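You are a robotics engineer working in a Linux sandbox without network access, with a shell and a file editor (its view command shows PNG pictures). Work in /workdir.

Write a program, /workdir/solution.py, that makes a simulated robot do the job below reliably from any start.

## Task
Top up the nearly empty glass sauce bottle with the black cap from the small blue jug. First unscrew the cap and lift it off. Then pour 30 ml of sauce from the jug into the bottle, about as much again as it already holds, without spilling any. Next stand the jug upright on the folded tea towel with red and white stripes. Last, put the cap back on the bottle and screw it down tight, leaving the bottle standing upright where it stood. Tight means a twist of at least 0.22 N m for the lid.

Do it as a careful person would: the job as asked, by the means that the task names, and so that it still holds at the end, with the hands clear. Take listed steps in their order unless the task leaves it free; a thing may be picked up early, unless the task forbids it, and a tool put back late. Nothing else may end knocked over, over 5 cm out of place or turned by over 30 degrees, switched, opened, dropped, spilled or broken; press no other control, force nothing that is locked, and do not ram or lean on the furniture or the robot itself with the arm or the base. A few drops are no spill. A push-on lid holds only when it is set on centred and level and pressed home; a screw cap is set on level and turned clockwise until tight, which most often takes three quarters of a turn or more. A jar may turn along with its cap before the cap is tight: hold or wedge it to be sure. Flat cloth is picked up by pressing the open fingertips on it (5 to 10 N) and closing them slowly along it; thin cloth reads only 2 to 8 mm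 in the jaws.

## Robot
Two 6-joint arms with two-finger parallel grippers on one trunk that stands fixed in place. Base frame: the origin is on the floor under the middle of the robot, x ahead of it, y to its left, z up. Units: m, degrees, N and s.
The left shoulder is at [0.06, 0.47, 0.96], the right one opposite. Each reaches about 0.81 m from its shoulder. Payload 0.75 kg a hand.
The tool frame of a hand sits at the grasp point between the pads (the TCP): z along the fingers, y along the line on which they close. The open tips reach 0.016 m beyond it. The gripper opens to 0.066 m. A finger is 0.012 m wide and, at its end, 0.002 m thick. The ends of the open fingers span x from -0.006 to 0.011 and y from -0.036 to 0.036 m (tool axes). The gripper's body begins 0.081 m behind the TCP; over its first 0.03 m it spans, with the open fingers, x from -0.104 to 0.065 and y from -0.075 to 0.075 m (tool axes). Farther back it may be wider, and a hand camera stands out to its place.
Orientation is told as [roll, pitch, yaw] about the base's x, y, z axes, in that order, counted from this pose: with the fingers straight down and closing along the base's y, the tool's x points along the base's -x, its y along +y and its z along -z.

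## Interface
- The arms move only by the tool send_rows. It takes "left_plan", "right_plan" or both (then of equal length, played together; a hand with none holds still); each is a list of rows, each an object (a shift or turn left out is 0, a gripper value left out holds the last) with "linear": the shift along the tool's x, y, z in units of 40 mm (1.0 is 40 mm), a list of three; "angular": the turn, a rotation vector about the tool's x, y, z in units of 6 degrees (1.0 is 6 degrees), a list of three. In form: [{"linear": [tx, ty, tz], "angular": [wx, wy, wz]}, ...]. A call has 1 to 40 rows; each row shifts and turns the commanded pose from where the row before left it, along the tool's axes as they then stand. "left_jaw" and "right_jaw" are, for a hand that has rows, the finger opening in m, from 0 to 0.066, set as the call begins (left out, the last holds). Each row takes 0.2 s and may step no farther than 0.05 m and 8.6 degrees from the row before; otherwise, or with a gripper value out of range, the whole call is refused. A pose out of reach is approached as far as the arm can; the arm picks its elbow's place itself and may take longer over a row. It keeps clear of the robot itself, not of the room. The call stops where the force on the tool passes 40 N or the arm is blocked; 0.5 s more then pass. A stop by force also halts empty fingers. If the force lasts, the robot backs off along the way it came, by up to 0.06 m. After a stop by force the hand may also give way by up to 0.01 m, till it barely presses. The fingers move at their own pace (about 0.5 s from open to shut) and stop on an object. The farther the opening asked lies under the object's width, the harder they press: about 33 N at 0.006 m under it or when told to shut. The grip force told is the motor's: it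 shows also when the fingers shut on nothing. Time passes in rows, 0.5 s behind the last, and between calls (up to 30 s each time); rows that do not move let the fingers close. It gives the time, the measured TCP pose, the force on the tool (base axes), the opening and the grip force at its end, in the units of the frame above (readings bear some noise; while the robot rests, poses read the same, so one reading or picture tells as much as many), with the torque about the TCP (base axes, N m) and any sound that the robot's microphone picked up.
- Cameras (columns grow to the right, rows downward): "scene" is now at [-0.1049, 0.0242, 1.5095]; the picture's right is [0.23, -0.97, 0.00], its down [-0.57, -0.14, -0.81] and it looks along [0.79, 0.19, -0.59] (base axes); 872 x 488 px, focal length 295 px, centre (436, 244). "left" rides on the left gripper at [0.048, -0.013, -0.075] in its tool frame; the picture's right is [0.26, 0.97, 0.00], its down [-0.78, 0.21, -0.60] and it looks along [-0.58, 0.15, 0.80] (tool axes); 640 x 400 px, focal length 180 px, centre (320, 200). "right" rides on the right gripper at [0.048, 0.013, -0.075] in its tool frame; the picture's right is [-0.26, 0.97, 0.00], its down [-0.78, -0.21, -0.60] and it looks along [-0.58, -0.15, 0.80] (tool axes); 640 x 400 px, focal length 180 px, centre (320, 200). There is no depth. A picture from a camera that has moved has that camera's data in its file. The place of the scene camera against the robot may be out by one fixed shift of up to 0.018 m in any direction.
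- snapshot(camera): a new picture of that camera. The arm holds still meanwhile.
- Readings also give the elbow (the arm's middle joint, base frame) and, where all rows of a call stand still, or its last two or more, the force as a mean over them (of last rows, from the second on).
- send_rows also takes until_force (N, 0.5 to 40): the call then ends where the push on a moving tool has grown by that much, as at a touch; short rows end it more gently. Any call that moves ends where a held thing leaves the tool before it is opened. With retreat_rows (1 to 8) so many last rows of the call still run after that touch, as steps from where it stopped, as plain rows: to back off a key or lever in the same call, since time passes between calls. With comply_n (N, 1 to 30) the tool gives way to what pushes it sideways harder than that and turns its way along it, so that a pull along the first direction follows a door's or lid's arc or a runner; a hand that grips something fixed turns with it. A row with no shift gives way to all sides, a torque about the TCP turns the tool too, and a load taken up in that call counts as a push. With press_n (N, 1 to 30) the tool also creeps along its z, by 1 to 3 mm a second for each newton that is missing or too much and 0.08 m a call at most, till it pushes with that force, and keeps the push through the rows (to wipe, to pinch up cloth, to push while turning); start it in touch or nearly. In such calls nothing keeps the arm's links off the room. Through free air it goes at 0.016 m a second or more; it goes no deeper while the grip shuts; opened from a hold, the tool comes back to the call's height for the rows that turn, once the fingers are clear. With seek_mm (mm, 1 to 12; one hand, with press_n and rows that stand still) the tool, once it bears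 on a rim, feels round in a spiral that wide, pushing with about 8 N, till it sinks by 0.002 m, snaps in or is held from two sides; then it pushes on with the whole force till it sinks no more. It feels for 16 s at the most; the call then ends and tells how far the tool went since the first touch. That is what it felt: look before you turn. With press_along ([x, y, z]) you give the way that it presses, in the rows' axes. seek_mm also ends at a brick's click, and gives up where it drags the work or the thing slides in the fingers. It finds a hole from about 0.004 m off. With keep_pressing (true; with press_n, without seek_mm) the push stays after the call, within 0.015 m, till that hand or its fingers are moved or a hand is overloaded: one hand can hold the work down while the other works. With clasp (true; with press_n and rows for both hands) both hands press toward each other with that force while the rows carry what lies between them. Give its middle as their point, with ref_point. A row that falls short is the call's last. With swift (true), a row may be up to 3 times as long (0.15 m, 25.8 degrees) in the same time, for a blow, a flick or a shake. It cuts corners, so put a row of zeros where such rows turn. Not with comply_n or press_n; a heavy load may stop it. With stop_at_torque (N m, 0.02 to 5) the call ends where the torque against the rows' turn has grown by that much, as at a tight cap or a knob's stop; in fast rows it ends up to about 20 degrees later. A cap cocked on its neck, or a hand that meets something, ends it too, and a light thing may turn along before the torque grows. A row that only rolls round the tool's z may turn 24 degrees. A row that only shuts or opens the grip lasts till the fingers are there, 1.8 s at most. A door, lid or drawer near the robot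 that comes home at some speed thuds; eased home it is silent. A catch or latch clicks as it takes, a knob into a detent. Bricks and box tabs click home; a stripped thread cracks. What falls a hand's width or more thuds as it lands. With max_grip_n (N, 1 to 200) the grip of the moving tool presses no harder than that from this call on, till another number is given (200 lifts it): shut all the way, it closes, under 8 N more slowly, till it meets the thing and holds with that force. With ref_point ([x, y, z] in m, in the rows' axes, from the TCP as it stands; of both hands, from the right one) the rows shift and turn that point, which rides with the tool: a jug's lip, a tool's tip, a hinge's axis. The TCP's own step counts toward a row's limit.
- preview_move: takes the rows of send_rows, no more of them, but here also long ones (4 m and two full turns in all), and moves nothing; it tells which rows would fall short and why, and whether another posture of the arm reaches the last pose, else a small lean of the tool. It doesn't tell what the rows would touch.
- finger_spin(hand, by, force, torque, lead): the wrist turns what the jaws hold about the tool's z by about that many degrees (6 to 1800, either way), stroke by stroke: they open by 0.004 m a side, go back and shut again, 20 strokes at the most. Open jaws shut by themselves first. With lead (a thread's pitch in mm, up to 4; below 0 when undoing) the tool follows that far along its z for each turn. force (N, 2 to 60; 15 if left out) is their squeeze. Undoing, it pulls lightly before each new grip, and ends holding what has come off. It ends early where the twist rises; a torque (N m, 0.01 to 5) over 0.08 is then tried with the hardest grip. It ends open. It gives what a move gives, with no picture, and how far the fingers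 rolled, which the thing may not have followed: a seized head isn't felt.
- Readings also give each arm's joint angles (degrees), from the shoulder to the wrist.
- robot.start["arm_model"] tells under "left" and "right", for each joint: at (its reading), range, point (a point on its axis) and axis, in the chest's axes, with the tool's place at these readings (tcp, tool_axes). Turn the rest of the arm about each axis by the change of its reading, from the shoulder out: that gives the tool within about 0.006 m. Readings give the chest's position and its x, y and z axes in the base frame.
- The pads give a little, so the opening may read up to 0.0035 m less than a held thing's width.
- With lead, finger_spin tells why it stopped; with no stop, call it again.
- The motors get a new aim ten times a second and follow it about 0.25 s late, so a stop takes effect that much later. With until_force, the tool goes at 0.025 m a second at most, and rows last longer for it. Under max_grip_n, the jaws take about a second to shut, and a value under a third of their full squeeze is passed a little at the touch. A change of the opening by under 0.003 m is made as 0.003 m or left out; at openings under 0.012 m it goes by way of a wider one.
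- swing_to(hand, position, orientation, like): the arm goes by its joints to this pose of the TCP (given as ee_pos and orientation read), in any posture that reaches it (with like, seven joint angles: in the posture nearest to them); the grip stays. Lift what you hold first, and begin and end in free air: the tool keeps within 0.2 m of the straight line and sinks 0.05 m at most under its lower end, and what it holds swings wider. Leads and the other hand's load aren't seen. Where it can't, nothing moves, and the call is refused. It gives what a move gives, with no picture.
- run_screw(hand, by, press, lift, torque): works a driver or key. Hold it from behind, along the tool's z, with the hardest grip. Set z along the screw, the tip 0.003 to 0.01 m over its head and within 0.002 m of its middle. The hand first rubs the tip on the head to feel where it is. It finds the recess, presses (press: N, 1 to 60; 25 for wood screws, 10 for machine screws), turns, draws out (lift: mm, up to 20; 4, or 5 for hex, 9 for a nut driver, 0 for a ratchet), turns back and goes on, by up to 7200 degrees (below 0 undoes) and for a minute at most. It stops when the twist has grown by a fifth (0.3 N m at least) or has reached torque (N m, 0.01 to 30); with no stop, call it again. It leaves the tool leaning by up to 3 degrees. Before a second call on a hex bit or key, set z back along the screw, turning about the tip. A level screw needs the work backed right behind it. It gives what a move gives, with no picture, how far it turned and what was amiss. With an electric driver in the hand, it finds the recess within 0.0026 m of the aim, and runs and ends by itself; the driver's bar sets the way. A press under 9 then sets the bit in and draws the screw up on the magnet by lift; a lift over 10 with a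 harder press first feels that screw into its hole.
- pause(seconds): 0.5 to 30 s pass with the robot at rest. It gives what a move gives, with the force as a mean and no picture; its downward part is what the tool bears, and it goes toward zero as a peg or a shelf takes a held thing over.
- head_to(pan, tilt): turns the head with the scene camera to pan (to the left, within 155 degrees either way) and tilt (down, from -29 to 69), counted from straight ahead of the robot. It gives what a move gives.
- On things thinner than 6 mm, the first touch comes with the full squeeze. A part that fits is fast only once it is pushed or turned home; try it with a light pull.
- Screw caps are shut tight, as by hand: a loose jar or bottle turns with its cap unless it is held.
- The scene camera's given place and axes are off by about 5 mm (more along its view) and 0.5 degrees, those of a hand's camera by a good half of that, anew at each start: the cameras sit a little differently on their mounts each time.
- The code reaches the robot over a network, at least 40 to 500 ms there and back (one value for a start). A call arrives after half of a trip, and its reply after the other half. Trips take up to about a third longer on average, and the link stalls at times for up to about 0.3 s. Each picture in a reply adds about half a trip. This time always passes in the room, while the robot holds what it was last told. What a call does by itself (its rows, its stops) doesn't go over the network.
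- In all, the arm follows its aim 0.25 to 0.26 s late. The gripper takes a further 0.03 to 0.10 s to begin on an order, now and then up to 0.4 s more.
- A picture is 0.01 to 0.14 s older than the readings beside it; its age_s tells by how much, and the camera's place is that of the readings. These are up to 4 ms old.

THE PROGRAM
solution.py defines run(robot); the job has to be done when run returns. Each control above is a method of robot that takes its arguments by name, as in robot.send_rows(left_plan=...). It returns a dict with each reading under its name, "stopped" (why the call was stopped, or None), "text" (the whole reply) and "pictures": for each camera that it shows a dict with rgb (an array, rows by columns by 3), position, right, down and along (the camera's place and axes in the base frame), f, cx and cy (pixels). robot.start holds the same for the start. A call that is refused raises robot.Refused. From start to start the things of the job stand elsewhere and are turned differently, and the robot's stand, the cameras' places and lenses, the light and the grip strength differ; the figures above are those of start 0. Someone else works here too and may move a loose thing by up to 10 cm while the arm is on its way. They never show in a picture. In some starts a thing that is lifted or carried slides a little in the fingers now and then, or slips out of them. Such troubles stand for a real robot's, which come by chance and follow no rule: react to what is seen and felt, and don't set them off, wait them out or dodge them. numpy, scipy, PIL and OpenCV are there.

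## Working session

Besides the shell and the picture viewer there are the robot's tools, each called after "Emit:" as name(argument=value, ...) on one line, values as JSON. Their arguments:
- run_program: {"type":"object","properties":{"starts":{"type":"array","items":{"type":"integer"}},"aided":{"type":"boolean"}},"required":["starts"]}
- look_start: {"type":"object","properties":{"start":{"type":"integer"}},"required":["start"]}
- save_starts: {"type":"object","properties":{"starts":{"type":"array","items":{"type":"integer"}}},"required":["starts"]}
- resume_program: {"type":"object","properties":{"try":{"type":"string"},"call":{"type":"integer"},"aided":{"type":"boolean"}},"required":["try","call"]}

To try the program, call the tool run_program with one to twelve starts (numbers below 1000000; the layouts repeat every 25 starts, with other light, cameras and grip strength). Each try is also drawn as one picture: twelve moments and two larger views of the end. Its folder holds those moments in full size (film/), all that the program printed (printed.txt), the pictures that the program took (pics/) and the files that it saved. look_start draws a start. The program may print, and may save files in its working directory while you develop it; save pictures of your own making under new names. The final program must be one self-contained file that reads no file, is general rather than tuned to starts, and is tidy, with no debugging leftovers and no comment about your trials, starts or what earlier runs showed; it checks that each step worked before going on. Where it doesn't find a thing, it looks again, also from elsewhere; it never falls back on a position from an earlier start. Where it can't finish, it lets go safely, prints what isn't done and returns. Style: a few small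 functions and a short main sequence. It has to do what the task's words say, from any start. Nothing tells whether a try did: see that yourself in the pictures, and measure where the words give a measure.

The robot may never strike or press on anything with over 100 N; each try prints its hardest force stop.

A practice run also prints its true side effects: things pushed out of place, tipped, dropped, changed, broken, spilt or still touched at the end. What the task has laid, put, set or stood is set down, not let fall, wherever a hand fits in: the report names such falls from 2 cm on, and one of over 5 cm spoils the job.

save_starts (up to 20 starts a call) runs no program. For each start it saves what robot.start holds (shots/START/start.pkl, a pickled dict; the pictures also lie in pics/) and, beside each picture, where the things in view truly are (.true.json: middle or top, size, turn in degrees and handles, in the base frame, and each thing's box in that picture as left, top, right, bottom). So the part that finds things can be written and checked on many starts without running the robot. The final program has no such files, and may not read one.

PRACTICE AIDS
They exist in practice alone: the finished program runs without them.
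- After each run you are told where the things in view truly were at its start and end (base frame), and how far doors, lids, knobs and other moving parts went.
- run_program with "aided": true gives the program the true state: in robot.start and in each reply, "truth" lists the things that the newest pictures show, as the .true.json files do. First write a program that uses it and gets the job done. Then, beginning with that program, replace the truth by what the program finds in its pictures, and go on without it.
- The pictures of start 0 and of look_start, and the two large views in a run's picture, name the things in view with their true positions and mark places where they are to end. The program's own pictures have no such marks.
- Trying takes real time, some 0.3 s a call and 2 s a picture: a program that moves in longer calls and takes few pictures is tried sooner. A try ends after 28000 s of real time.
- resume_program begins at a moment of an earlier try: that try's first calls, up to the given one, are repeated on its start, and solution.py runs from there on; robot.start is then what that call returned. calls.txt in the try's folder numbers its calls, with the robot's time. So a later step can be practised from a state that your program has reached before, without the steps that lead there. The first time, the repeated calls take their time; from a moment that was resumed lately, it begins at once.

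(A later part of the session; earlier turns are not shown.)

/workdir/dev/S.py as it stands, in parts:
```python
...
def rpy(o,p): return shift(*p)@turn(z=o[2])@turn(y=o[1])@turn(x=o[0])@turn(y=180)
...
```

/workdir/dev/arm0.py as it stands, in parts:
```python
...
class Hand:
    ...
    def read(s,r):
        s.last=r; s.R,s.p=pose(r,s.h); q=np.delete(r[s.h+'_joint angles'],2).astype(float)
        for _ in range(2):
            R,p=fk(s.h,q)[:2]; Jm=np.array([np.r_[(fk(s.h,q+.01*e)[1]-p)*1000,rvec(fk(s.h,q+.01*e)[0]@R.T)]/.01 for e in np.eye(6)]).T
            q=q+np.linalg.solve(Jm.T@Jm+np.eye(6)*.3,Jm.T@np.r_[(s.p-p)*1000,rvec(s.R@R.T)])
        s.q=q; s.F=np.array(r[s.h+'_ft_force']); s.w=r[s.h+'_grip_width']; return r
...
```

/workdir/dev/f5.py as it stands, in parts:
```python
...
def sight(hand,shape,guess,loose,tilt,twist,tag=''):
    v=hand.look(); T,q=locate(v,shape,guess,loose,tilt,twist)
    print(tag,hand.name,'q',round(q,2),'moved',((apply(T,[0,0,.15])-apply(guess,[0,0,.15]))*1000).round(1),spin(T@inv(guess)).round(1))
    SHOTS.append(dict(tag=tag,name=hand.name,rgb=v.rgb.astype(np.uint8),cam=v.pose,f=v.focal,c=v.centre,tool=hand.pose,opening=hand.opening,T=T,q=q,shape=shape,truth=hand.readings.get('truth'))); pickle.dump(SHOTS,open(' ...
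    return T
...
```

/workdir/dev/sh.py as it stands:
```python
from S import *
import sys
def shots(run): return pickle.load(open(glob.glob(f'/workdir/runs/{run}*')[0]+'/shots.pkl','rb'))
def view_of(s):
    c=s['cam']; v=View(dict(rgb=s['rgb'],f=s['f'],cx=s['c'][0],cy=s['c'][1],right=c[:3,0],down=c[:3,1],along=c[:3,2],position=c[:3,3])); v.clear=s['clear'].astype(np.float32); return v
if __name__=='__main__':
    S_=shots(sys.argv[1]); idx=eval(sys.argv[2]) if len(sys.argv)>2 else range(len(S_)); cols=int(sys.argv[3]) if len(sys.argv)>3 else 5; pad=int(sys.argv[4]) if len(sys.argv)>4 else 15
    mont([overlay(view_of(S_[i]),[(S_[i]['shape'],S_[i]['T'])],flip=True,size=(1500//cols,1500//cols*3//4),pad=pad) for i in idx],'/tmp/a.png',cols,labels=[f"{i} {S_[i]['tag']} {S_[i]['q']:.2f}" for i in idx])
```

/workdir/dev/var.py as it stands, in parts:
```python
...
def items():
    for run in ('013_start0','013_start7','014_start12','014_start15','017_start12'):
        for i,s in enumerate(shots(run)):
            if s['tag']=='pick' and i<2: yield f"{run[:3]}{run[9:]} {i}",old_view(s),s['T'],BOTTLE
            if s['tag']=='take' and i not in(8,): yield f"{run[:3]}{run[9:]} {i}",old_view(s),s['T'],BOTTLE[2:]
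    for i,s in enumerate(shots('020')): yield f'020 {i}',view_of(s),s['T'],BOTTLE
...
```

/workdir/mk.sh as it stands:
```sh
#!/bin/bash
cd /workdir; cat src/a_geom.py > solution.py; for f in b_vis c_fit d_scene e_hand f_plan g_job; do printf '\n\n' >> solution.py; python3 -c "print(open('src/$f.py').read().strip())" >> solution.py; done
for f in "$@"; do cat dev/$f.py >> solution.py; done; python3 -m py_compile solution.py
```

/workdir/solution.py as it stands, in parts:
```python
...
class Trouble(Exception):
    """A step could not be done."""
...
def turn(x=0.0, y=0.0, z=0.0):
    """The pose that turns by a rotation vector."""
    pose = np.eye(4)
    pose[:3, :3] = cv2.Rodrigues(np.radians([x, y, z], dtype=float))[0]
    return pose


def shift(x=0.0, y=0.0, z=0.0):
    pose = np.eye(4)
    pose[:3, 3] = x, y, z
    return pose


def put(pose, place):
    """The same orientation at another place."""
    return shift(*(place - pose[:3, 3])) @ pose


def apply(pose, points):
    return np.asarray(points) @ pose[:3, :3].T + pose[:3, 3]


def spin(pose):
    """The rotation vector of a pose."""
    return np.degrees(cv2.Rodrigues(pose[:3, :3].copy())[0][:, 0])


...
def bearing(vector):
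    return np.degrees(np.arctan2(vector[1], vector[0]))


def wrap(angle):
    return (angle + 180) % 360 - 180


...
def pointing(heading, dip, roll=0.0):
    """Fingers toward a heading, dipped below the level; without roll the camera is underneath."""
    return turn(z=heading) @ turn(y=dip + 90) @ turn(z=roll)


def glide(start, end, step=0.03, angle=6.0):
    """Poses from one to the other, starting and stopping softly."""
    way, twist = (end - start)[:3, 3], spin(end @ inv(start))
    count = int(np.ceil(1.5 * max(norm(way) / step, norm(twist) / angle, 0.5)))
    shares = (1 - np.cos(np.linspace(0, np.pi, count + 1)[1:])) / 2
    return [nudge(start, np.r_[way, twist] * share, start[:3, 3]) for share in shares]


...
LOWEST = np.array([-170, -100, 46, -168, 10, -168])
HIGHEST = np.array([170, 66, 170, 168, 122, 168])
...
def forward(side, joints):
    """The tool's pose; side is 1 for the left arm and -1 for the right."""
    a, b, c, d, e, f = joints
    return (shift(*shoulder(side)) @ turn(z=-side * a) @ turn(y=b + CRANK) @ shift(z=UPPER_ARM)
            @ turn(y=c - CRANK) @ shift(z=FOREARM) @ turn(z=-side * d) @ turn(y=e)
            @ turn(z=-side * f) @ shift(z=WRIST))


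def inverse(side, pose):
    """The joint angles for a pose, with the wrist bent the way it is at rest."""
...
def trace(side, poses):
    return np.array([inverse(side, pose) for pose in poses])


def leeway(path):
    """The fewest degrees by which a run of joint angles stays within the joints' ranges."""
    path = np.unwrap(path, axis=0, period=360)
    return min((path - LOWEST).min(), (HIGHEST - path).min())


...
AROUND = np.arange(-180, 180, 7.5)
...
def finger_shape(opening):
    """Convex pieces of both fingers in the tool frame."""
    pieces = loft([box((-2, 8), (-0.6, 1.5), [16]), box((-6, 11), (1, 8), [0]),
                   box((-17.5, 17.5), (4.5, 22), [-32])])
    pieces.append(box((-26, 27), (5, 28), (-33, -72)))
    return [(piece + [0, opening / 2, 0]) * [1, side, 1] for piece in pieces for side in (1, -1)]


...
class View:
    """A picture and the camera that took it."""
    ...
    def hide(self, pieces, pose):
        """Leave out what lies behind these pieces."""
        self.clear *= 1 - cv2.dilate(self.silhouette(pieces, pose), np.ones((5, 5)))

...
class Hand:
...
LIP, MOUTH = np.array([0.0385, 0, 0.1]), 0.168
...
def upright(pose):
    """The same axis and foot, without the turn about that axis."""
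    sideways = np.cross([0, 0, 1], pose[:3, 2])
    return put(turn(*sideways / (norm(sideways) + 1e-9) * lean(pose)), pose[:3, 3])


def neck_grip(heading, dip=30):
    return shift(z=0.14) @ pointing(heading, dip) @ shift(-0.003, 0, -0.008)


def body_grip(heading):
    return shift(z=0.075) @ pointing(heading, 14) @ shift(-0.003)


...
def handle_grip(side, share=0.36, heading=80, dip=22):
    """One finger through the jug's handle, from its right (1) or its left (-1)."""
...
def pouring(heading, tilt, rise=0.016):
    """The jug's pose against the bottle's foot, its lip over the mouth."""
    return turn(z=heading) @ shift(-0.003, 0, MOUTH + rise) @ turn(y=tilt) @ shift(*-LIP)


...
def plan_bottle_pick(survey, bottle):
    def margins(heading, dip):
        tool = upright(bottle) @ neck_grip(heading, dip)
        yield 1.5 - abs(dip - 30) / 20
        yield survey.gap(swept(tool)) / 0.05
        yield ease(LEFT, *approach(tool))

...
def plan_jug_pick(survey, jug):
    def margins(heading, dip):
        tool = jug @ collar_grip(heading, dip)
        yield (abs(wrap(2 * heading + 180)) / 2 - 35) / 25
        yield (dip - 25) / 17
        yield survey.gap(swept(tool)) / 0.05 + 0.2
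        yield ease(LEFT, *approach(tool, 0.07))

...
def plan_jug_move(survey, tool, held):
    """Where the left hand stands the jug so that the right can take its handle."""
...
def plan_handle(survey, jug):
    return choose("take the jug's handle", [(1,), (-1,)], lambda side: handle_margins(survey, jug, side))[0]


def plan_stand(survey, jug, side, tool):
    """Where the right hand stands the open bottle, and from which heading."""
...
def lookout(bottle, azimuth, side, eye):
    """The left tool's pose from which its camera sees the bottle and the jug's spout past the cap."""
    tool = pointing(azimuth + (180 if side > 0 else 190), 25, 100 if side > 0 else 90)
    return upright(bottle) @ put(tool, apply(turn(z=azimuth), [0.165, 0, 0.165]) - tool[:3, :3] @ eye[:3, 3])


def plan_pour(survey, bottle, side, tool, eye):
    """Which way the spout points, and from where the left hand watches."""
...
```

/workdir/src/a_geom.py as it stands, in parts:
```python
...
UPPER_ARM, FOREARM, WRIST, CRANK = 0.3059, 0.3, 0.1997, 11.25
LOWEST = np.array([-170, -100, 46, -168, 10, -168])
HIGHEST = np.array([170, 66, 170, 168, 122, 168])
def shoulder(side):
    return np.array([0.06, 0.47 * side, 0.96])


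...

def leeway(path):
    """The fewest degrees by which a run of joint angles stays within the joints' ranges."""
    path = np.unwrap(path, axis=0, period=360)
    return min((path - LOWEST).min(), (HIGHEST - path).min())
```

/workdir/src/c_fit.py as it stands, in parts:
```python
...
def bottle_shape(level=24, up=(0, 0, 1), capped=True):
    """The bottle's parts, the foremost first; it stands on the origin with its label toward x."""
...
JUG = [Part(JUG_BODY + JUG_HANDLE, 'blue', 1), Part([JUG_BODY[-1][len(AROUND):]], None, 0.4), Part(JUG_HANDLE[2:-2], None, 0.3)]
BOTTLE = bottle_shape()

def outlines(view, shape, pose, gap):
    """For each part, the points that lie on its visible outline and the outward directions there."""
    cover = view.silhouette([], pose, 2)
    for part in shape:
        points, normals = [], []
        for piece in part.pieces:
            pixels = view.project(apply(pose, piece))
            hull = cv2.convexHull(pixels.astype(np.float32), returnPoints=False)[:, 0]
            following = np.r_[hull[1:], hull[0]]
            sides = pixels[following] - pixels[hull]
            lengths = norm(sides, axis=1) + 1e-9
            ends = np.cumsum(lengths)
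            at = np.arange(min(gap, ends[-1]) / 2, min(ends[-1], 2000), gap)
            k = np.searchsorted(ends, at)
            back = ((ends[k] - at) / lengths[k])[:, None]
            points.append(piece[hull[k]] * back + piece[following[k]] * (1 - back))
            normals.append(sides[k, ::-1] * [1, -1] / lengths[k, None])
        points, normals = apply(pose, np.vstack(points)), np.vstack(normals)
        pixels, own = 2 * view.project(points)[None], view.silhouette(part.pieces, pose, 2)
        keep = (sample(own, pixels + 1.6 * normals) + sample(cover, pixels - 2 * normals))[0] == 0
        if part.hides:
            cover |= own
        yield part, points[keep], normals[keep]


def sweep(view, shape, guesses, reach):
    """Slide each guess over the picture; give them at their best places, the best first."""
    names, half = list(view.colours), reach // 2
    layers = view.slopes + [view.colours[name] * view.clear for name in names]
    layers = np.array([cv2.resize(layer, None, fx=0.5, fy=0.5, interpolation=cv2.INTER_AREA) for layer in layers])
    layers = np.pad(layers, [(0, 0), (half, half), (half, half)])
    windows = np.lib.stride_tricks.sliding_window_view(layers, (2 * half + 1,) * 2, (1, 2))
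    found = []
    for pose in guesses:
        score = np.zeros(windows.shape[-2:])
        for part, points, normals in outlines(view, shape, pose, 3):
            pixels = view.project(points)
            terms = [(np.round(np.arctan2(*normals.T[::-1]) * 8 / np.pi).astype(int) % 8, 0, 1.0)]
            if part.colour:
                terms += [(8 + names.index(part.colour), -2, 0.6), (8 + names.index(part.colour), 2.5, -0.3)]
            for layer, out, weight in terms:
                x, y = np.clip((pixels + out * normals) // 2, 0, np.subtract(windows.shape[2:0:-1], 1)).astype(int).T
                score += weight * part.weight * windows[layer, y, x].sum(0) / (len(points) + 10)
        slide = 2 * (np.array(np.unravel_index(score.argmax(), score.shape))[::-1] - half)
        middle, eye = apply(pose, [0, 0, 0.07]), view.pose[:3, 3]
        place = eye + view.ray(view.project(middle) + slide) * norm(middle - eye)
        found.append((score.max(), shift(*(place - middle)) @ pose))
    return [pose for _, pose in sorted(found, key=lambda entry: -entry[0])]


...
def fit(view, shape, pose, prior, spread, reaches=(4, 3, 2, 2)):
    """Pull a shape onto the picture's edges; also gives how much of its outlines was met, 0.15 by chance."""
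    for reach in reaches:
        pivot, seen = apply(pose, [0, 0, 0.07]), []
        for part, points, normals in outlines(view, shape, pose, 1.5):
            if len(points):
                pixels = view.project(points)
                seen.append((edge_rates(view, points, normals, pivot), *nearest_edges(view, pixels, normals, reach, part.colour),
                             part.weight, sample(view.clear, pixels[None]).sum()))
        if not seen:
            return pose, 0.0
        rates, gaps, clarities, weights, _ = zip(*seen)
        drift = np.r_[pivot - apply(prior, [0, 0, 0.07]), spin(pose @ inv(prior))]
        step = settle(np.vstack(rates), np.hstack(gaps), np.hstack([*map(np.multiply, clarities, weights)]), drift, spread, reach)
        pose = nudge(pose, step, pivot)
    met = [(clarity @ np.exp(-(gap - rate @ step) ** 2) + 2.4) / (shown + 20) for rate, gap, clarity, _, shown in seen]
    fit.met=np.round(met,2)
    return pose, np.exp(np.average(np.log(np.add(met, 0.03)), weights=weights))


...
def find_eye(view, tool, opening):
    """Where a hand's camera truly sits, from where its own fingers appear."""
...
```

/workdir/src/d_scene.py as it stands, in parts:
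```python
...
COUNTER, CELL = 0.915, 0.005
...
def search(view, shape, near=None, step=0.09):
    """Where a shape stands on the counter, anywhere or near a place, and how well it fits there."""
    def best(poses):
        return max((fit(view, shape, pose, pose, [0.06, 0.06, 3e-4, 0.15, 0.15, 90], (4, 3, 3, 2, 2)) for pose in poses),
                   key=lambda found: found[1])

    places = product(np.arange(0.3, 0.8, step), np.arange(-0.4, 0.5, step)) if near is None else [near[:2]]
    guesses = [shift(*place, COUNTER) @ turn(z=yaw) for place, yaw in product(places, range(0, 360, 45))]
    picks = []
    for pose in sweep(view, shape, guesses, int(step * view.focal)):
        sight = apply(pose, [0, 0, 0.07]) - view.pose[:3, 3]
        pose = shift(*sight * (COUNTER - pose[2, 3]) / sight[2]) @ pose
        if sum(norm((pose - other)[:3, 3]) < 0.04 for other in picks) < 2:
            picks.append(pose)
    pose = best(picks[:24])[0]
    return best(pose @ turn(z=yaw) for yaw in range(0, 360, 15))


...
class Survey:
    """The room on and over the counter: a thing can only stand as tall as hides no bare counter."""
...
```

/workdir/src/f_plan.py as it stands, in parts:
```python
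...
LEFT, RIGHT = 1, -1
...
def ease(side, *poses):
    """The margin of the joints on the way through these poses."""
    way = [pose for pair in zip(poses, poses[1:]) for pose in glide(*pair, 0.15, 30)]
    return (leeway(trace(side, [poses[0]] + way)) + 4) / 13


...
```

```bash
cd /workdir; python3 - <<'EOF'
p='src/c_fit.py'; s=open(p).read()
s=s.replace('''def outlines(view''','''def middle_of(shape, pose):
    return apply(pose, np.mean([part.pieces[len(part.pieces) // 2].mean(0) for part in shape], 0) * [0, 0, 1])


def outlines(view''')
s=s.replace("apply(pose, [0, 0, 0.07])","middle_of(shape, pose)").replace("apply(prior, [0, 0, 0.07])","middle_of(shape, prior)")
open(p,'w').write(s)
p='src/d_scene.py'; s=open(p).read()
s=s.replace("apply(pose, [0, 0, 0.07])","middle_of(shape, pose)")
s=s.replace('''    places = product(np.arange(0.3, 0.8, step), np.arange(-0.4, 0.5, step)) if near is None else [near[:2]]
    guesses = [shift(*place, COUNTER) @ turn(z=yaw) for place, yaw in product(places, range(0, 360, 45))]''','''    places = product(np.arange(0.3, 0.8, step), np.arange(-0.4, 0.5, step), [COUNTER]) if near is None else [near]
    guesses = [shift(*place) @ turn(z=yaw) for place, yaw in product(places, range(0, 360, 45 if near is None else 15))]''').replace("(COUNTER - pose[2, 3]) / sight[2]","(guesses[0] - pose)[2, 3] / sight[2]")
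open(p,'w').write(s)
EOF
cat > src/e_hand.py <<'EOF'
# ---------------------------------------------------------------- hands

PLAY = np.array([0.16, 0.9, 0.4, 0.08, 0.15, 0.1])
SAG = np.array([0, 0.95, 0.4, 0, 0.2, 0])
OPEN, ALOFT = 0.066, 1.16


def rows_between(start, end):
    count = int(max(norm((end - start)[:3, 3]) / 0.048, norm(spin(inv(start) @ end)) / 8.4)) + 1
    way, twist = (end - start)[:3, 3] / count, spin(inv(start) @ end) / count
    return [{'linear': (way @ (start @ turn(*twist * k))[:3, :3] / 0.04).tolist(), 'angular': (twist / 6).tolist()}
            for k in range(count)]


class Hand:
    """An arm with sticky joints: its aim leads by their play while it moves, and rests in the middle of it."""

    def __init__(self, robot, name, readings):
        self.robot, self.name, self.readings = robot, name, readings
        self.side = 1 if name == 'left' else -1
        self.aim, self.bias = self.pose, -SAG
        picture = robot.start['pictures'][name]
        self.eye = inv(self.pose) @ find_eye(View(picture), self.pose, self.opening)
        self.home, self.held = self.pose, None

    @property
    def pose(self):
        roll, pitch, yaw = self.readings[self.name + '_orientation']
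        return shift(*self.readings[self.name + '_ee_pos']) @ turn(z=yaw) @ turn(y=pitch) @ turn(x=roll) @ turn(y=180)

    @property
    def joints(self):
        return inverse(self.side, self.pose)

    @property
    def opening(self):
        return self.readings[self.name + '_grip_width']

    @property
    def load(self):
        """The pose of what the hand holds."""
        return self.pose @ self.held

    def send(self, rows, jaw=None, **options):
        """Play rows; gives why they were stopped, if they were."""
        if jaw is not None:
            options[self.name + '_jaw'] = jaw
        for first in range(0, len(rows), 40):
            self.readings.update(self.robot.send_rows(**{self.name + '_plan': rows[first:first + 40]}, **options))
            if self.readings['stopped']:
                self.aim = self.pose
                return self.readings['stopped']

    def follow(self, path, jaw=None, rest=True):
        """Go along a run of joint angles."""
        aims, way, last = [self.aim], np.zeros(6), self.joints
        for joints in path:
            moving = np.abs(joints - last) > 0.04
            way, last = np.where(moving, np.sign(joints - last), way), np.where(moving, joints, last)
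            aims.append(forward(self.side, joints + self.bias + PLAY * way))
        if rest:
            aims += [aims[-1]] * 3 + [forward(self.side, path[-1] + self.bias)]
        self.aim = aims[-1]
        stopped = self.send([row for pair in zip(aims, aims[1:]) for row in rows_between(*pair)], jaw)
        if stopped:
            raise Trouble(f'the {self.name} hand was stopped: {stopped}')

    def move(self, pose, within=0.004, step=0.03, angle=6.0, jaw=None):
        """Go straight to a pose, and correct what the friction leaves."""
        path = trace(self.side, [self.pose] + glide(self.pose, pose, step, angle))
        if leeway(path) < -8:
            raise Trouble(f'the {self.name} arm cannot go that way')
        self.follow(path[1:], jaw)
        for _ in range(3):
            if norm((pose - self.pose)[:3, 3]) < within:
                break
            self.bias = np.clip(self.bias + path[-1] - self.joints, -SAG - 1.5, -SAG + 1.5)
            self.follow(path[-1:])

    def swing(self, pose, jaw=None):
        """Go to a pose, or as near as the joints allow, by turning them evenly."""
        start, end = self.joints, np.clip(inverse(self.side, pose), LOWEST - 4, HIGHEST + 4)
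        shares = (1 - np.cos(np.linspace(0, np.pi, int(np.abs(end - start).max() / 4) + 4)[1:])) / 2
        self.bias = -SAG
        self.follow(start + shares[:, None] * (end - start), jaw)

    def travel(self, pose, jaw=None):
        """Go to a pose by way of the free air over the counter."""
        for stop in (self.pose, pose):
            if stop[2, 3] < ALOFT - 0.02:
                self.swing(shift(z=ALOFT - stop[2, 3]) @ stop)
        self.swing(pose, jaw)

    def carry(self, pose, **how):
        self.move(pose @ inv(self.held), **how)

    def roll(self, angle, step=10, **options):
        count = int(np.ceil(abs(angle) / step))
        self.aim = self.aim @ turn(z=angle)
        return self.send([{'angular': [0, 0, angle / count / 6]}] * count, **options)

    def grip(self, opening):
        self.send([{}] * 4, opening)
        return self.opening

    def look(self):
        view = View(self.robot.snapshot(camera=self.name)['pictures'][self.name])
        view.pose = self.pose @ self.eye
        view.hide(finger_shape(self.opening), self.pose)
        view.clear[362:] = 0
        return view

    def find(self, shape, guess, loose, tilt, twist=15):
        pose, quality = locate(self.look(), shape, guess, loose, tilt, twist)
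        if quality < 0.2:
            raise Trouble(f'the {self.name} hand does not see its thing where it should be')
        return pose

    def check(self, shape, loose=0.006, tilt=6, twist=10):
        """See how the thing sits in the fingers now."""
        self.held = inv(self.pose) @ self.find(shape, self.load, loose, tilt, twist)
EOF
cat > src/g_job.py <<'EOF'
# ---------------------------------------------------------------- taking and setting down

def scene(job):
    return View(job.robot.snapshot(camera='scene')['pictures']['scene'])


def seek(view, shape):
    pose, quality = search(view, shape)
    if quality < 0.27:
        raise Trouble('a thing is not to be seen on the counter')
    return pose


def take(hand, shape, pose, grip, width, backs):
    """Home in on a thing that is in view and shut on it; grip gives the tool's pose for a pose of the thing."""
    pose = hand.find(shape, pose, 0.04, 7, 20)
    for back, loose, tilt in zip(backs, (0.014, 0.006), (3.5, 2)):
        hand.move(grip(pose) @ shift(z=-back), within=0.002)
        pose = hand.find(shape, pose, loose, tilt)
    hand.move(grip(pose), within=0.0015, step=0.01)
    hand.held = inv(hand.pose) @ pose
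    if abs(hand.grip(0) - width) > 0.004:
        raise Trouble(f'the {hand.name} hand did not get a proper hold')
    return pose


def pick(hand, shape, seen, grip, width, backs, opening=OPEN):
    """Take a thing from the counter and raise it a little; gives where it stood by this hand's readings."""
    hand.travel(shift(*seen[:3, 3] + [0, 0, 0.06]) @ pointing(bearing(grip(seen)[:3, 2]), 45) @ shift(z=-0.17), opening)
    pose = take(hand, shape, seen, grip, width, backs)
    hand.move(shift(z=0.025) @ hand.pose, step=0.008)
    hand.check(shape, tilt=10)
    return pose


def touch_down(hand, pose):
    """Lower what the hand holds till the hand no longer follows."""
    tool = pose @ inv(hand.held)
    hand.move(shift(z=0.04) @ tool)
    lags = []
    for height in np.arange(0.035, -0.06, -0.005):
        hand.follow(trace(hand.side, [shift(z=height) @ tool]), rest=False)
        lags.append(hand.pose[2, 3] - tool[2, 3] - height)
        if lags[-1] > min(lags) + 0.008:
            return hand.follow([hand.joints])
    raise Trouble(f'the {hand.name} hand finds nothing to set its thing on')


def let_go(hand, opening=OPEN):
    hand.grip(opening)
    hand.held = None
    hand.move(hand.pose @ shift(z=-0.07), within=0.01, step=0.012)


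def stand(job, hand, shape, spot, drift, within, opening=OPEN):
    """Stand a thing on a spot of the scene camera's picture, which the hand's readings put off by drift."""
    target = shift(*drift) @ spot
    for _ in range(3):
        touch_down(hand, target)
        seen, quality = search(scene(job), shape, spot[:3, 3])
        if quality < 0.27 or norm((seen - spot)[:3, 3]) < within:
            break
        target = shift(*(spot - seen)[:3, 3]) @ put(target, hand.load[:3, 3])
        hand.move(shift(z=0.04) @ hand.pose)
    stood = hand.load
    let_go(hand, opening)
    hand.travel(hand.home)
    return stood


# ---------------------------------------------------------------- the steps of the job

STATION, ASIDE = shift(0.3, 0.06, 1.05), shift(0.36, -0.36, 1.13) @ body_grip(50)
TILTED = shift(0.3, 0.04, 1.05) @ turn(z=120) @ turn(y=30) @ turn(z=-120)


def fetch_bottle(job):
    """The left hand lifts the bottle by its neck."""
    view = scene(job)
    job.place = seek(view, BOTTLE)
    grip = neck_grip(*plan_bottle_pick(Survey(view), job.place))
    job.stood = pick(job.left, BOTTLE, job.place, lambda pose: upright(pose) @ grip, 0.024, [0.05])
    job.left.move(shift(*job.stood[:3, 3] + [0, 0, 0.135]) @ grip)


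def hand_over(job):
    """Pass the bottle to the right hand, with the label toward that hand as far as the arms allow."""
    left, right = job.left, job.right
    label = bearing(left.load[:3, 0]) - bearing(left.pose[:3, 2])
    heading = -55 + np.clip(wrap(-95 - label + 55), -30, 40)
    left.carry(STATION @ turn(z=heading + label))
    right.swing(STATION @ body_grip(90) @ shift(z=-0.12))
    take(right, BOTTLE[2:], left.load, lambda pose: upright(pose) @ body_grip(90), 0.045, [0.06])
    let_go(left)
    left.swing(left.home)
    right.check(BOTTLE[1:])
    right.move(ASIDE)


def move_jug(job):
    """Stand the jug where the right hand can take its handle."""
    left, view = job.left, scene(job)
    seen = seek(view, JUG)
    survey = Survey(view, seen)
    grip = plan_jug_pick(survey, seen)
    spot = plan_jug_move(survey, shift(z=0.07) @ seen @ grip, inv(grip))
    drift = (pick(left, JUG, seen, lambda pose: pose @ grip, 0.057, (0.085, 0.055)) - seen)[:3, 3]
    for stop in (seen, spot):
        left.carry(shift(*drift + [0, 0, 0.06]) @ stop, step=0.02, angle=4)
    left.check(JUG)
    stand(job, left, JUG, spot, drift, 0.02)


def cap_grip(roll):
    return shift(z=0.171) @ pointing(-60, 90, roll) @ shift(-0.001, 0, -0.0045)


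def offer(right, shape):
    """Hold the bottle aslant, its top toward the left hand; gives its shape with the sauce lying level."""
    right.move(STATION @ body_grip(90))
    right.carry(TILTED @ inv(upright(right.load)) @ right.load)
    shape = shape(right.load[2, :3])
    right.check([part for part in shape if len(part.pieces[0]) != len(AROUND)])
    return shape


def unscrew(job):
    left, right = job.left, job.right
    left.swing(TILTED @ cap_grip(160) @ shift(z=-0.09), 0.048)
    shape = offer(right, lambda up: bottle_shape(24, up))
    take(left, shape, right.load, lambda pose: upright(pose) @ cap_grip(160), 0.028, (0.045, 0.022))
    left.check(shape, 0.003, 2)
    left.roll(-320)
    left.move(left.pose @ shift(z=-0.03), step=0.005)
    left.move(left.pose @ shift(z=-0.05))
    left.swing(left.home)
    right.move(STATION @ body_grip(90))
    right.move(ASIDE)
    right.check(bottle_shape(capped=False))


def stand_bottle(job):
    right, view = job.right, scene(job)
    jug, survey = seek(view, JUG), Survey(view)
    side = plan_handle(Survey(view, jug), jug)
    spot, heading = plan_stand(survey, jug, side, right.pose)
    job.spot = spot @ turn(z=heading + bearing(right.load[:3, 0]) - bearing(right.pose[:3, 2]))
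    right.carry(shift(z=0.2) @ job.spot)
    job.bottle = stand(job, right, bottle_shape(capped=False), job.spot, np.zeros(3), 0.015)


def fetch_jug(job):
    right, view = job.right, scene(job)
    seen = seek(view, JUG)
    job.spot = search(view, bottle_shape(capped=False), job.spot[:3, 3])[0]
    job.side = plan_handle(Survey(view, seen), seen)
    grip = handle_grip(job.side)
    job.heading, job.azimuth = plan_pour(Survey(view), job.spot, job.side, shift(z=0.2) @ seen @ grip, job.left.eye)
    job.drift = (pick(right, JUG, seen, lambda pose: pose @ grip, 0.009, (0.06, 0.03), 0.032) - seen)[:3, 3]
    right.carry(shift(*job.drift + [0, 0, 0.2]) @ seen)


def pour(job):
    left, right, heading = job.left, job.right, job.heading
    shape = bottle_shape(capped=False)
    left.travel(lookout(job.spot, job.azimuth, job.side, left.eye) @ shift(z=-0.05))
    mine = left.find(shape, job.spot, 0.04, 7, 20)
    left.move(lookout(mine, job.azimuth, job.side, left.eye))
    mine = left.find(shape, mine, 0.008, 3)
    base = shift(*job.bottle[:3, 3])
    right.carry(base @ pouring(heading, 0, 0.13))
    right.carry(base @ pouring(heading, 28, 0.05))
    right.check(JUG)
    guess = shift(*(mine - base)[:3, 3]) @ right.load
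    loose, tilt = 0.03, 8
    for angle, rise in [(28, 0.03), (28, 0.018)] + [(a, 0.016) for a in (32, 36, 40, 43, 46, 49, 52, 55, 58, 61, 64, 67)]:
        jug = left.find(JUG, guess, loose, tilt, tilt)
        want = upright(mine) @ pouring(heading, angle, rise)
        print('lip', angle, ((apply(inv(upright(mine) @ turn(z=heading)) @ jug, LIP) - [0, 0, MOUTH]) * 1000).round(1), spin(inv(upright(mine) @ turn(z=heading)) @ jug).round(1))
        before = right.load
        right.carry(before @ inv(jug) @ want, within=0.002, step=0.008, angle=2)
        job.robot.pause(seconds=1)
        guess, loose, tilt = jug @ inv(before) @ right.load, 0.004, 2
    right.carry(right.load @ shift(*LIP) @ turn(y=-40) @ shift(*-LIP))
    left.find(shape, mine, 0.004, 2)


STEPS = [fetch_bottle, hand_over, move_jug, unscrew, stand_bottle, fetch_jug, pour]


def run(robot):
    readings = dict(robot.start)
    job = SimpleNamespace(robot=robot, left=Hand(robot, 'left', readings), right=Hand(robot, 'right', readings))
    for step in STEPS:
        step(job)
EOF
cat > dev/log.py <<'EOF'


# ---- development logging
import pickle, time, traceback, sys, base64, copy
np.set_printoptions(suppress=True, linewidth=200, precision=4)
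SHOTS, LAST, STATES = [], {}, {}
def thing(name):
    l=[x for x in LAST.get('truth') or [] if x['name']==name and x['centre'][0]<.78]
    return l[0] if l else None
def true(*names):
    return ' '.join(f"{n[:5]}{np.round(np.array(t['centre'])*1000).astype(int)}y{t.get('yaw')}t{t.get('tilt')}" for n in names or ('hot sauce bottle','cream jug','lid') for t in [thing(n)] if t)
def caller(k=2):
    f=sys._getframe(k); names=[]
    while f and f.f_code.co_name not in ('run','_run'): names.append(f.f_code.co_name); f=f.f_back
    return '/'.join(n for n in names[::-1] if n not in('find','<lambda>','<genexpr>','<listcomp>','attempt','wrapped','take','pick'))
def keep(tag,view,shape,T,q,guess=None,a=()):
    SHOTS.append(dict(tag=tag.split('/')[0],rgb=view.rgb.astype(np.uint8),cam=view.pose,f=view.focal,c=view.centre,clear=view.clear.astype(np.uint8),T=T,guess=guess,args=a,q=q,shape=[tuple(p) for p in shape],truth=LAST.get('truth'),readings={k:v for k,v in LAST.items() if k[:5] in('left_','right')}))
_locate=locate
def locate(view,shape,guess,*a,**k):
    T,q=_locate(view,shape,guess,*a,**k); tag=caller()
    print(f"[{LAST.get('n')}] #{len(SHOTS)} {tag} q{q:.2f}",((middle_of(shape,T)-middle_of(shape,guess))*1000).round().astype(int),spin(T@inv(guess)).round().astype(int),true() if VERBOSE else '',flush=True)
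    keep(tag,view,shape,T,q,guess,a)
    return T,q
_search=search
def search(view,shape,near=None):
    T,q=_search(view,shape,near); tag=caller()
    print(f"[{LAST.get('n')}] #{len(SHOTS)} {tag} scene q{q:.2f}",(T[:2,3]*1000).round(),round(bearing(T[:3,0])),'' if near is None else ((T[:3,3]-near)*1000).round()); keep(tag,view,shape,T,q)
    return T,q
_choose=choose
def choose(what,options,margins):
    r=_choose(what,options,margins); print('plan',what,[x[:2,3] if isinstance(x,np.ndarray) else x for x in r],np.round(list(margins(*r)),1)); return r
class Spy:
    def __init__(s,r): s.r=r; s.start=r.start; s.Refused=r.Refused; LAST.update(r.start); LAST['n']=0
    def __getattr__(s,name):
        def call(**k):
            x=getattr(s.r,name)(**k); LAST['n']+=1; LAST.update({a:b for a,b in x.items() if a!='pictures'})
            extra=[l[:160] for l in x['text'].split('\n') if any(w in l.lower() for w in('sound','stopped','hear','short'))]
            if extra: print(f"[{LAST['n']}]",caller(),extra)
            return x
        return call
_grip=Hand.grip
def grip(self,opening):
    w=_grip(self,opening); print(f"[{LAST['n']}]",caller(),self.name,'grip',w,true()); return w
Hand.grip=grip
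VERBOSE=False; RESUME=None; UNTIL=None
def save(job,name):
    d={k:v for k,v in vars(job).items() if k not in('robot','left','right')}
    for h in (job.left,job.right): d[h.name]={k:v for k,v in vars(h).items() if k not in('robot','readings')}
    STATES[name]=(LAST['n'],copy.deepcopy(d),dict(job.left.readings,pictures=None,text=None)); print('== ',name,'at call',LAST['n'],flush=True)
def wrapped(step):
    def wrapped(job):
        if UNTIL==step.__name__: save(job,UNTIL); raise SystemExit
        save(job,step.__name__); return step(job)
    wrapped.__name__=step.__name__; wrapped.__doc__=step.__doc__
    return wrapped
_run=run
def run(robot):
    global STEPS
    t0=time.time(); spy=Spy(robot)
    STEPS=[wrapped(s) for s in STEPS]
    try:
        if RESUME:
            name,(n,d,readings)=pickle.loads(base64.b64decode(RESUME)); LAST['n']=n; readings.update(robot.start)
            job=SimpleNamespace(**d,robot=spy)
            for side in ('left','right'):
                h=Hand.__new__(Hand); vars(h).update(d[side],robot=spy,readings=readings); setattr(job,side,h)
            if 'experiment' in globals(): experiment(job)
            else:
                for step in STEPS[[s.__name__ for s in STEPS].index(name):]: step(job)
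        else: _run(spy)
    except SystemExit: pass
    except Exception: traceback.print_exc(limit=-3,file=sys.stdout)
    finally:
        pickle.dump(SHOTS,open('shots.pkl','wb')); pickle.dump(STATES,open('states.pkl','wb')); print('calls',LAST['n'],'clock',LAST['clock'],'real',round(time.time()-t0))
EOF
cat > dev/res.py <<'EOF'
import sys,glob,pickle,base64
S=pickle.load(open(glob.glob(f'/workdir/runs/{sys.argv[1]}*')[0]+'/states.pkl','rb')); n=sys.argv[2]
open('/workdir/solution.py','a').write(f"RESUME={base64.b64encode(pickle.dumps((n,S[n])))!r}\n"+(f"UNTIL={sys.argv[3]!r}\n" if len(sys.argv)>3 else ''))
print('resume at call',S[n][0])
EOF
./mk.sh log; echo "UNTIL='pour'" >> solution.py
```

```text
(no output)
```

Emit:
run_program(starts=[0], aided=true)

```text
start 0: the program ran to its end; ended at 37 s after 10 calls; force stops 0; side effects: bottle is still touched; picture: runs/021_start0/film.png
truly, at the start (base frame, m): hot sauce bottle middle [0.542, 0.097, 0.999], turned 124.0 degrees; cream jug middle [0.482, 0.187, 0.965], turned 180.0 degrees; folded tea towel middle [0.366, -0.09, 0.923], turned 151.0 degrees; lid middle [0.542, 0.097, 1.078], turned 124.0 degrees; empty seltzer can middle [0.368, 0.485, 0.976], turned -90.0 degrees; empty seltzer can middle [0.368, 0.4, 0.976], turned -90.0 degrees; empty seltzer can middle [0.368, 0.57, 0.976], turned -90.0 degrees; date stamp middle [0.378, 0.247, 0.954], turned -90.0 degrees; can crusher ram middle [0.628, 0.45, 1.134], slid to -0.0 (shut 0.0, open 0.126); label card middle [0.538, 0.277, 0.916], turned 0.0 degrees; can crusher lever middle [0.675, 0.406, 1.301], turned to -0.0 degrees (shut 0.0, open 115.0)
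truly, at the end (base frame, m): hot sauce bottle middle [0.544, 0.092, 1.02], turned 124.0 degrees; cream jug middle [0.482, 0.187, 0.965], turned 180.0 degrees; folded tea towel middle [0.366, -0.09, 0.923], turned 151.0 degrees; lid middle [0.544, 0.092, 1.1], turned 124.0 degrees; empty carton middle [0.7, 0.05, 1.032], turned -90.0 degrees; empty carton middle [0.7, -0.065, 1.032], turned -90.0 degrees; label card middle [0.538, 0.277, 0.916], turned 0.0 degrees; date stamp middle [0.378, 0.247, 0.954], turned -90.0 degrees; lid middle [0.81, 0.15, 1.034], turned 180.0 degrees; spare jar middle [0.81, 0.15, 0.976], turned -180.0 degrees; empty carton middle [0.7, -0.18, 1.032], turned -90.0 degrees; returns cupboard drawer middle [0.489, 0.17, 0.751], slid to 0.0 (shut 0.0, open 0.42); empty seltzer can middle [0.368, 0.4, 0.976], turned -90.0 degrees; can crusher ram middle [0.628, 0.45, 1.134], slid to -0.0 (shut 0.0, open 0.126); can crusher lever middle [0.675, 0.406, 1.301], turned to -0.0 degrees (shut 0.0, open 115.0); empty seltzer can middle [0.368, 0.485, 0.976], turned -90.0 degrees
truly, parts that move: can crusher ram slides from 0 (shut) to 126 (open) mm: -0 at the start, -0 to -0 on the way, -0 at the end; can crusher lever turns from 0 (shut) to 115 (open) degrees: -0 at the start, -0 to -0 on the way, -0 at the end; returns cupboard drawer slides from 0 (shut) to 420 (open) mm: 0 at the start, 0 to 0 on the way, 0 at the end
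==  fetch_bottle at call 0
[1] #0 fetch_bottle/seek scene q0.31 [517.  93.] 37 
plan take the bottle [10, 22] [1.1 0.5 1. ]
[4] #1 fetch_bottle q0.40 [21 -9  8] [ 0 -2  1] 
[6] #2 fetch_bottle q0.35 [-1  1 -4] [0 0 3] 
[8] fetch_bottle left grip 0.0236 hot s[543  95 999]y124.0t0 cream[482 187 965]y180.0t0 lid[ 543   94 1079]y124.0t0
[10] #3 fetch_bottle/check q0.33 [ 1 -1 -1] [ 1  0 -1] 
Traceback (most recent call last):
  File "solution.py", line 1068, in wrapped
    save(job,step.__name__); return step(job)
                                    ~~~~^^^^^
  File "solution.py", line 903, in fetch_bottle
    job.left.move(shift(*job.stood[:3, 3] + [0, 0, 0.135]) @ grip)
    ~~~~~~~~~~~~~^^^^^^^^^^^^^^^^^^^^^^^^^^^^^^^^^^^^^^^^^^^^^^^^^
  File "solution.py", line 582, in move
    raise Trouble(f'the {self.name} arm cannot go that way')
<run_path>.Trouble: the left arm cannot go that way
calls 10 clock 35.9 real 68
```

```bash
cd /workdir/dev; python3 -c "
from sh import *
s=shots('021')[-1]; r=s['readings']; P=rpy(r['left_orientation'],r['left_ee_pos']); print(r['left_joint angles'])
for z in (.025,.06,.1,.135,.16):
  print(z,inverse(1,shift(.538,.084,.923+z)@neck_grip(10,22)).round(),inverse(1,shift(.538,.084,.923+z)@neck_grip(10,30)).round(),inverse(1,shift(.538,.084,.923+z)@neck_grip(-40,30)).round())
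print(inverse(1,shift(.3,.06,1.05)@neck_grip(-55,22)).round())
print([j['range'] for j in pickle.load(open('../shots/0/start.pkl','rb'))['arm_model']['left']['joints']])
"; cat tplan.py | head -40
```

```text
[56.0, 32.2, 0.0, 62.7, -70.0, 65.8, 85.9]
0.025 [ 55.  32.  61. -67.  66.  83.] [ 54.  34.  53. -56.  70.  73.] [38. 16. 82.  3. 23. -4.]
0.06 [ 55.  32.  54. -65.  69.  76.] [ 54.  35.  44. -54.  74.  67.] [38. 15. 76.  3. 29. -3.]
0.1 [ 55.  34.  43. -62.  73.  68.] [ 54.  40.  26. -52.  82.  56.] [38. 16. 67.  2. 37. -3.]
0.135 [ 55.  39.  26. -59.  79.  57.] [ 54.  44.  13. -51.  87.  49.] [38. 17. 58.  2. 45. -2.]
0.16 [ 55.  44.  13. -58.  83.  50.] [ 54.  42.  13. -51.  88.  48.] [38. 19. 50.  2. 51. -2.]
[ 63. -14. 103. -18.  24.  19.]
from S import *
import sys,time
def erased(s,*things):
    p=load(f'/workdir/shots/{s}/pics/000_scene.png'); v=View(p); m=sum(v.silhouette([x for part in sh for x in part[0]],T) for sh,T in things); m=cv2.dilate(m,disc(3))
    p['rgb']=cv2.inpaint(p['rgb'],(m>0).astype(np.uint8),3,cv2.INPAINT_TELEA); return View(p)
PARK=shift(.36,-.36,1.13)@body_grip(50)
if __name__=='__main__':
  for s in eval(sys.argv[1]):
    v=View(load(f'/workdir/shots/{s}/pics/000_scene.png')); B,J=pickle.load(open(f'/workdir/shots/{s}/found.pkl','rb')); out=[s]; t0=time.time()
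    if s%25==10: J=put(truth(s)['jug'],J[:3,3])
    try:
        out+=[plan_bottle_pick(Survey(v),B),choose.last]
        M=Survey(erased(s,(BOTTLE,B)),J); g=plan_jug_pick(M,J); out+=[choose.last]
        J1=plan_jug_move(M,shift(z=.07)@J@g,inv(g)); out+=['J',J1[:2,3].round(2),round(bearing(J1[:3,0])),choose.last]
        M=Survey(erased(s,(BOTTLE,B),(JUG,J))); side=plan_handle(M,J1)
        P,h=plan_stand(M,J1,side,PARK,None); out+=['P',P[:2,3].round(2),h,choose.last]
    except Trouble as e: out+=[e]
    print(*out,'%.0fs'%(time.time()-t0),flush=True)Traceback (most recent call last):
  File "<string>", line 7, in <module>
    print([j['range'] for j in pickle.load(open('../shots/0/start.pkl','rb'))['arm_model']['left']['joints']])
                               ~~~~~~~~~~~~~~~~~~~~~~~~~~~~~~~~~~~~~~~~~~~~~~~~~~~~~~~~~~~~~~~~~~~^^^^^^^^^^
KeyError: 'joints'
```

```bash
cd /workdir; python3 - <<'EOF'
def sub(p,a,b):
    s=open(p).read(); assert a in s,(p,a); open(p,'w').write(s.replace(a,b))
sub('src/a_geom.py','''def leeway(path):
    """The fewest degrees by which a run of joint angles stays within the joints' ranges."""
    path = np.unwrap(path, axis=0, period=360)
    return min((path - LOWEST).min(), (HIGHEST - path).min())''','''def leeway(path, elbow=0):
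    """The fewest degrees by which a run of joint angles stays within the joints' ranges, the elbow bent."""
    path = np.unwrap(path, axis=0, period=360)
    return min((path - LOWEST).min(), (HIGHEST - path).min(), path[:, 2].min() - elbow)''')
sub('src/a_geom.py','[-170, -100, 46,','[-170, -100, 28,')
sub('src/f_plan.py','leeway(trace(side, [poses[0]] + way))','leeway(trace(side, [poses[0]] + way), 46)')
sub('src/g_job.py','''    grip = neck_grip(*plan_bottle_pick(Survey(view), job.place))
    job.stood = pick(job.left, BOTTLE, job.place, lambda pose: upright(pose) @ grip, 0.024, [0.05])
    job.left.move(shift(*job.stood[:3, 3] + [0, 0, 0.135]) @ grip)''','''    heading, dip = plan_bottle_pick(Survey(view), job.place)
    job.stood = pick(job.left, BOTTLE, job.place, lambda pose: upright(pose) @ neck_grip(heading, dip), 0.024, [0.05])
    job.left.move(shift(*job.stood[:3, 3] + [0, 0, 0.135]) @ neck_grip(bearing(job.stood[:3, 3] - shoulder(LEFT)), dip))''')
EOF
./mk.sh log; echo "UNTIL='pour'" >> solution.py
```

```text
(no output)
```

Emit:
run_program(starts=[0], aided=true)

```text
start 0: the program ran to its end; ended at 150 s after 48 calls; force stops 0; side effects: bottle was pushed out of place; bottle is still touched; cream jug is still touched; picture: runs/022_start0/film.png
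truly, at the start (base frame, m): hot sauce bottle middle [0.542, 0.097, 0.999], turned 124.0 degrees; cream jug middle [0.482, 0.187, 0.965], turned 180.0 degrees; folded tea towel middle [0.366, -0.09, 0.923], turned 151.0 degrees; lid middle [0.542, 0.097, 1.078], turned 124.0 degrees; empty seltzer can middle [0.368, 0.485, 0.976], turned -90.0 degrees; empty seltzer can middle [0.368, 0.4, 0.976], turned -90.0 degrees; empty seltzer can middle [0.368, 0.57, 0.976], turned -90.0 degrees; date stamp middle [0.378, 0.247, 0.954], turned -90.0 degrees; can crusher ram middle [0.628, 0.45, 1.134], slid to -0.0 (shut 0.0, open 0.126); label card middle [0.538, 0.277, 0.916], turned 0.0 degrees; can crusher lever middle [0.675, 0.406, 1.301], turned to -0.0 degrees (shut 0.0, open 115.0)
truly, at the end (base frame, m): hot sauce bottle middle [0.36, -0.365, 1.221], turned -21.0 degrees; cream jug middle [0.483, 0.187, 0.965], turned 178.0 degrees; folded tea towel middle [0.366, -0.09, 0.923], turned 151.0 degrees; lid middle [0.36, -0.365, 1.3], turned -21.0 degrees; label card middle [0.538, 0.277, 0.916], turned 0.0 degrees; date stamp middle [0.378, 0.247, 0.954], turned -90.0 degrees; empty carton middle [0.7, 0.05, 1.032], turned -90.0 degrees; returns cupboard drawer middle [0.489, 0.17, 0.751], slid to 0.0 (shut 0.0, open 0.42); empty seltzer can middle [0.368, 0.4, 0.976], turned -90.0 degrees; spare jar middle [0.81, 0.15, 0.976], turned -180.0 degrees; lid middle [0.81, 0.15, 1.034], turned 180.0 degrees; empty carton middle [0.7, -0.065, 1.032], turned -90.0 degrees; can crusher ram middle [0.628, 0.45, 1.134], slid to -0.0 (shut 0.0, open 0.126); empty seltzer can middle [0.368, 0.485, 0.976], turned -90.0 degrees; empty seltzer can middle [0.368, 0.57,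 0.976], turned -90.0 degrees; can crusher lever middle [0.675, 0.406, 1.301], turned to -0.0 degrees (shut 0.0, open 115.0)
truly, parts that move: can crusher ram slides from 0 (shut) to 126 (open) mm: -0 at the start, -0 to -0 on the way, -0 at the end; can crusher lever turns from 0 (shut) to 115 (open) degrees: -0 at the start, -0 to -0 on the way, -0 at the end; returns cupboard drawer slides from 0 (shut) to 420 (open) mm: 0 at the start, 0 to 0 on the way, 0 at the end
==  fetch_bottle at call 0
[1] #0 fetch_bottle/seek scene q0.31 [517.  93.] 37 
plan take the bottle [10, 22] [1.1 0.5 1. ]
[4] #1 fetch_bottle q0.42 [21 -9  9] [ 0 -2  1] 
[6] #2 fetch_bottle q0.34 [-1  1 -4] [0 0 3] 
[11] fetch_bottle left grip 0.0236 hot s[542  96 999]y124.0t1 cream[482 187 965]y180.0t0 lid[ 542   95 1079]y124.0t1
[14] #3 fetch_bottle/check q0.33 [ 0  0 -2] [ 1 -1 -1] 
==  hand_over at call 15
[19] #4 hand_over q0.47 [-9 -2 -4] [ 1  3 -4] 
[22] #5 hand_over q0.40 [1 4 2] [ 1  0 -2] 
[27] hand_over right grip 0.0462 hot s[ 299   62 1137]y21.0t3 cream[482 187 965]y180.0t0 lid[ 303   60 1216]y21.0t3
[28] hand_over/let_go left grip 0.066 hot s[ 299   62 1136]y21.0t3 cream[482 187 965]y180.0t0 lid[ 303   60 1216]y21.0t3
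[31] #6 hand_over/check q0.33 [1 3 0] [-2  0  1] 
==  move_jug at call 33
[34] #7 move_jug/seek scene q0.53 [481. 180.] 0 
plan take the jug [30, 45] [1.  1.2 0.7 2.1]
plan move the jug [array([0.4, 0.1]), 0] [1.1 0.9 1.  1.1 1.1 1.4]
[37] #8 move_jug q0.65 [20 -5  8] [-1 -1 -1] 
[39] #9 move_jug q0.59 [-1  3 -2] [1 0 0] 
[43] #10 move_jug q0.53 [-1  0 -1] [0 0 0] 
[48] move_jug left grip 0.0612 hot s[ 360 -365 1221]y-21.0t0 cream[483 187 965]y178.0t0 lid[ 360 -365 1300]y-21.0t0
Traceback (most recent call last):
  File "solution.py", line 927, in move_jug
    drift = (pick(left, JUG, seen, lambda pose: pose @ grip, 0.057, (0.085, 0.055)) - seen)[:3, 3]
             ~~~~^^^^^^^^^^^^^^^^^^^^^^^^^^^^^^^^^^^^^^^^^^^^^^^^^^^^^^^^^^^^^^^^^^
  File "solution.py", line 850, in pick
    pose = take(hand, shape, seen, grip, width, backs)
  File "solution.py", line 843, in take
    raise Trouble(f'the {hand.name} hand did not get a proper hold')
<run_path>.Trouble: the left hand did not get a proper hold
calls 48 clock 149.3 real 257
```

```bash
cd /workdir/dev; python3 sh.py 022 "[1,2,3,4,5,6,8,9,10]" 5 10; cat ../runs/022*/calls.txt | awk '{printf "%s:%s%s ",$1,$2,substr($4,2,1)}'; grep -n "collar\|NECK" e*.py f*.py loop.py | head
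```

```text
1:1.1n 2:12.5e 3:15.7e 4:16.1n 5:23.5e 6:23.9n 7:29.2e 8:31.2e 9:33.1e 10:35.1e 11:37.2e 12:40.0e 13:42.0e 14:42.4n 15:49.7e 16:53.9e 17:55.9e 18:62.8e 19:63.2n 20:69.0e 21:70.9e 22:71.4n 23:76.7e 24:78.7e 25:80.6e 26:82.6e 27:84.5e 28:86.5e 29:90.1e 30:96.6e 31:97.1n 32:105.2e 33:107.1e 34:107.6n 35:118.3e 36:121.4e 37:121.8n 38:128.2e 39:128.6n 40:132.5e 41:134.5e 42:136.4e 43:136.9n 44:141.5e 45:143.5e 46:145.4e 47:147.4e 48:149.3e f1.py:6:NECK=lambda h,d:shift(z=.14)@pointing(h,d)@shift(-.003,0,-.008)
f1.py:17:    g=NECK(bearing(B[:3,3]-shoulder(1)),30)
f1.py:24:    L.move(shift(.30,.06,1.05)@NECK(-65,30)); B=sight(L,BOTTLE,L.pose@H,.006,5,10,'station'); tell(R_,'hot sauce bottle')
f2.py:6:NECK=lambda h,d:shift(z=.14)@pointing(h,d)@shift(-.003,0,-.008)
f2.py:22:    g=NECK(bearing(B[:3,3]-shoulder(1)),30)
f2.py:29:    L.move(shift(.30,.06,1.05)@NECK(-65,30)); B=L.pose@H
f5.py:6:NECK=lambda h,d:shift(z=.14)@pointing(h,d)@shift(-.003,0,-.008)
f5.py:22:    g=NECK(bearing(B[:3,3]-shoulder(1)),30)
f5.py:29:    L.move(shift(.30,.06,1.05)@NECK(-65,30)); B=L.pose@H
```

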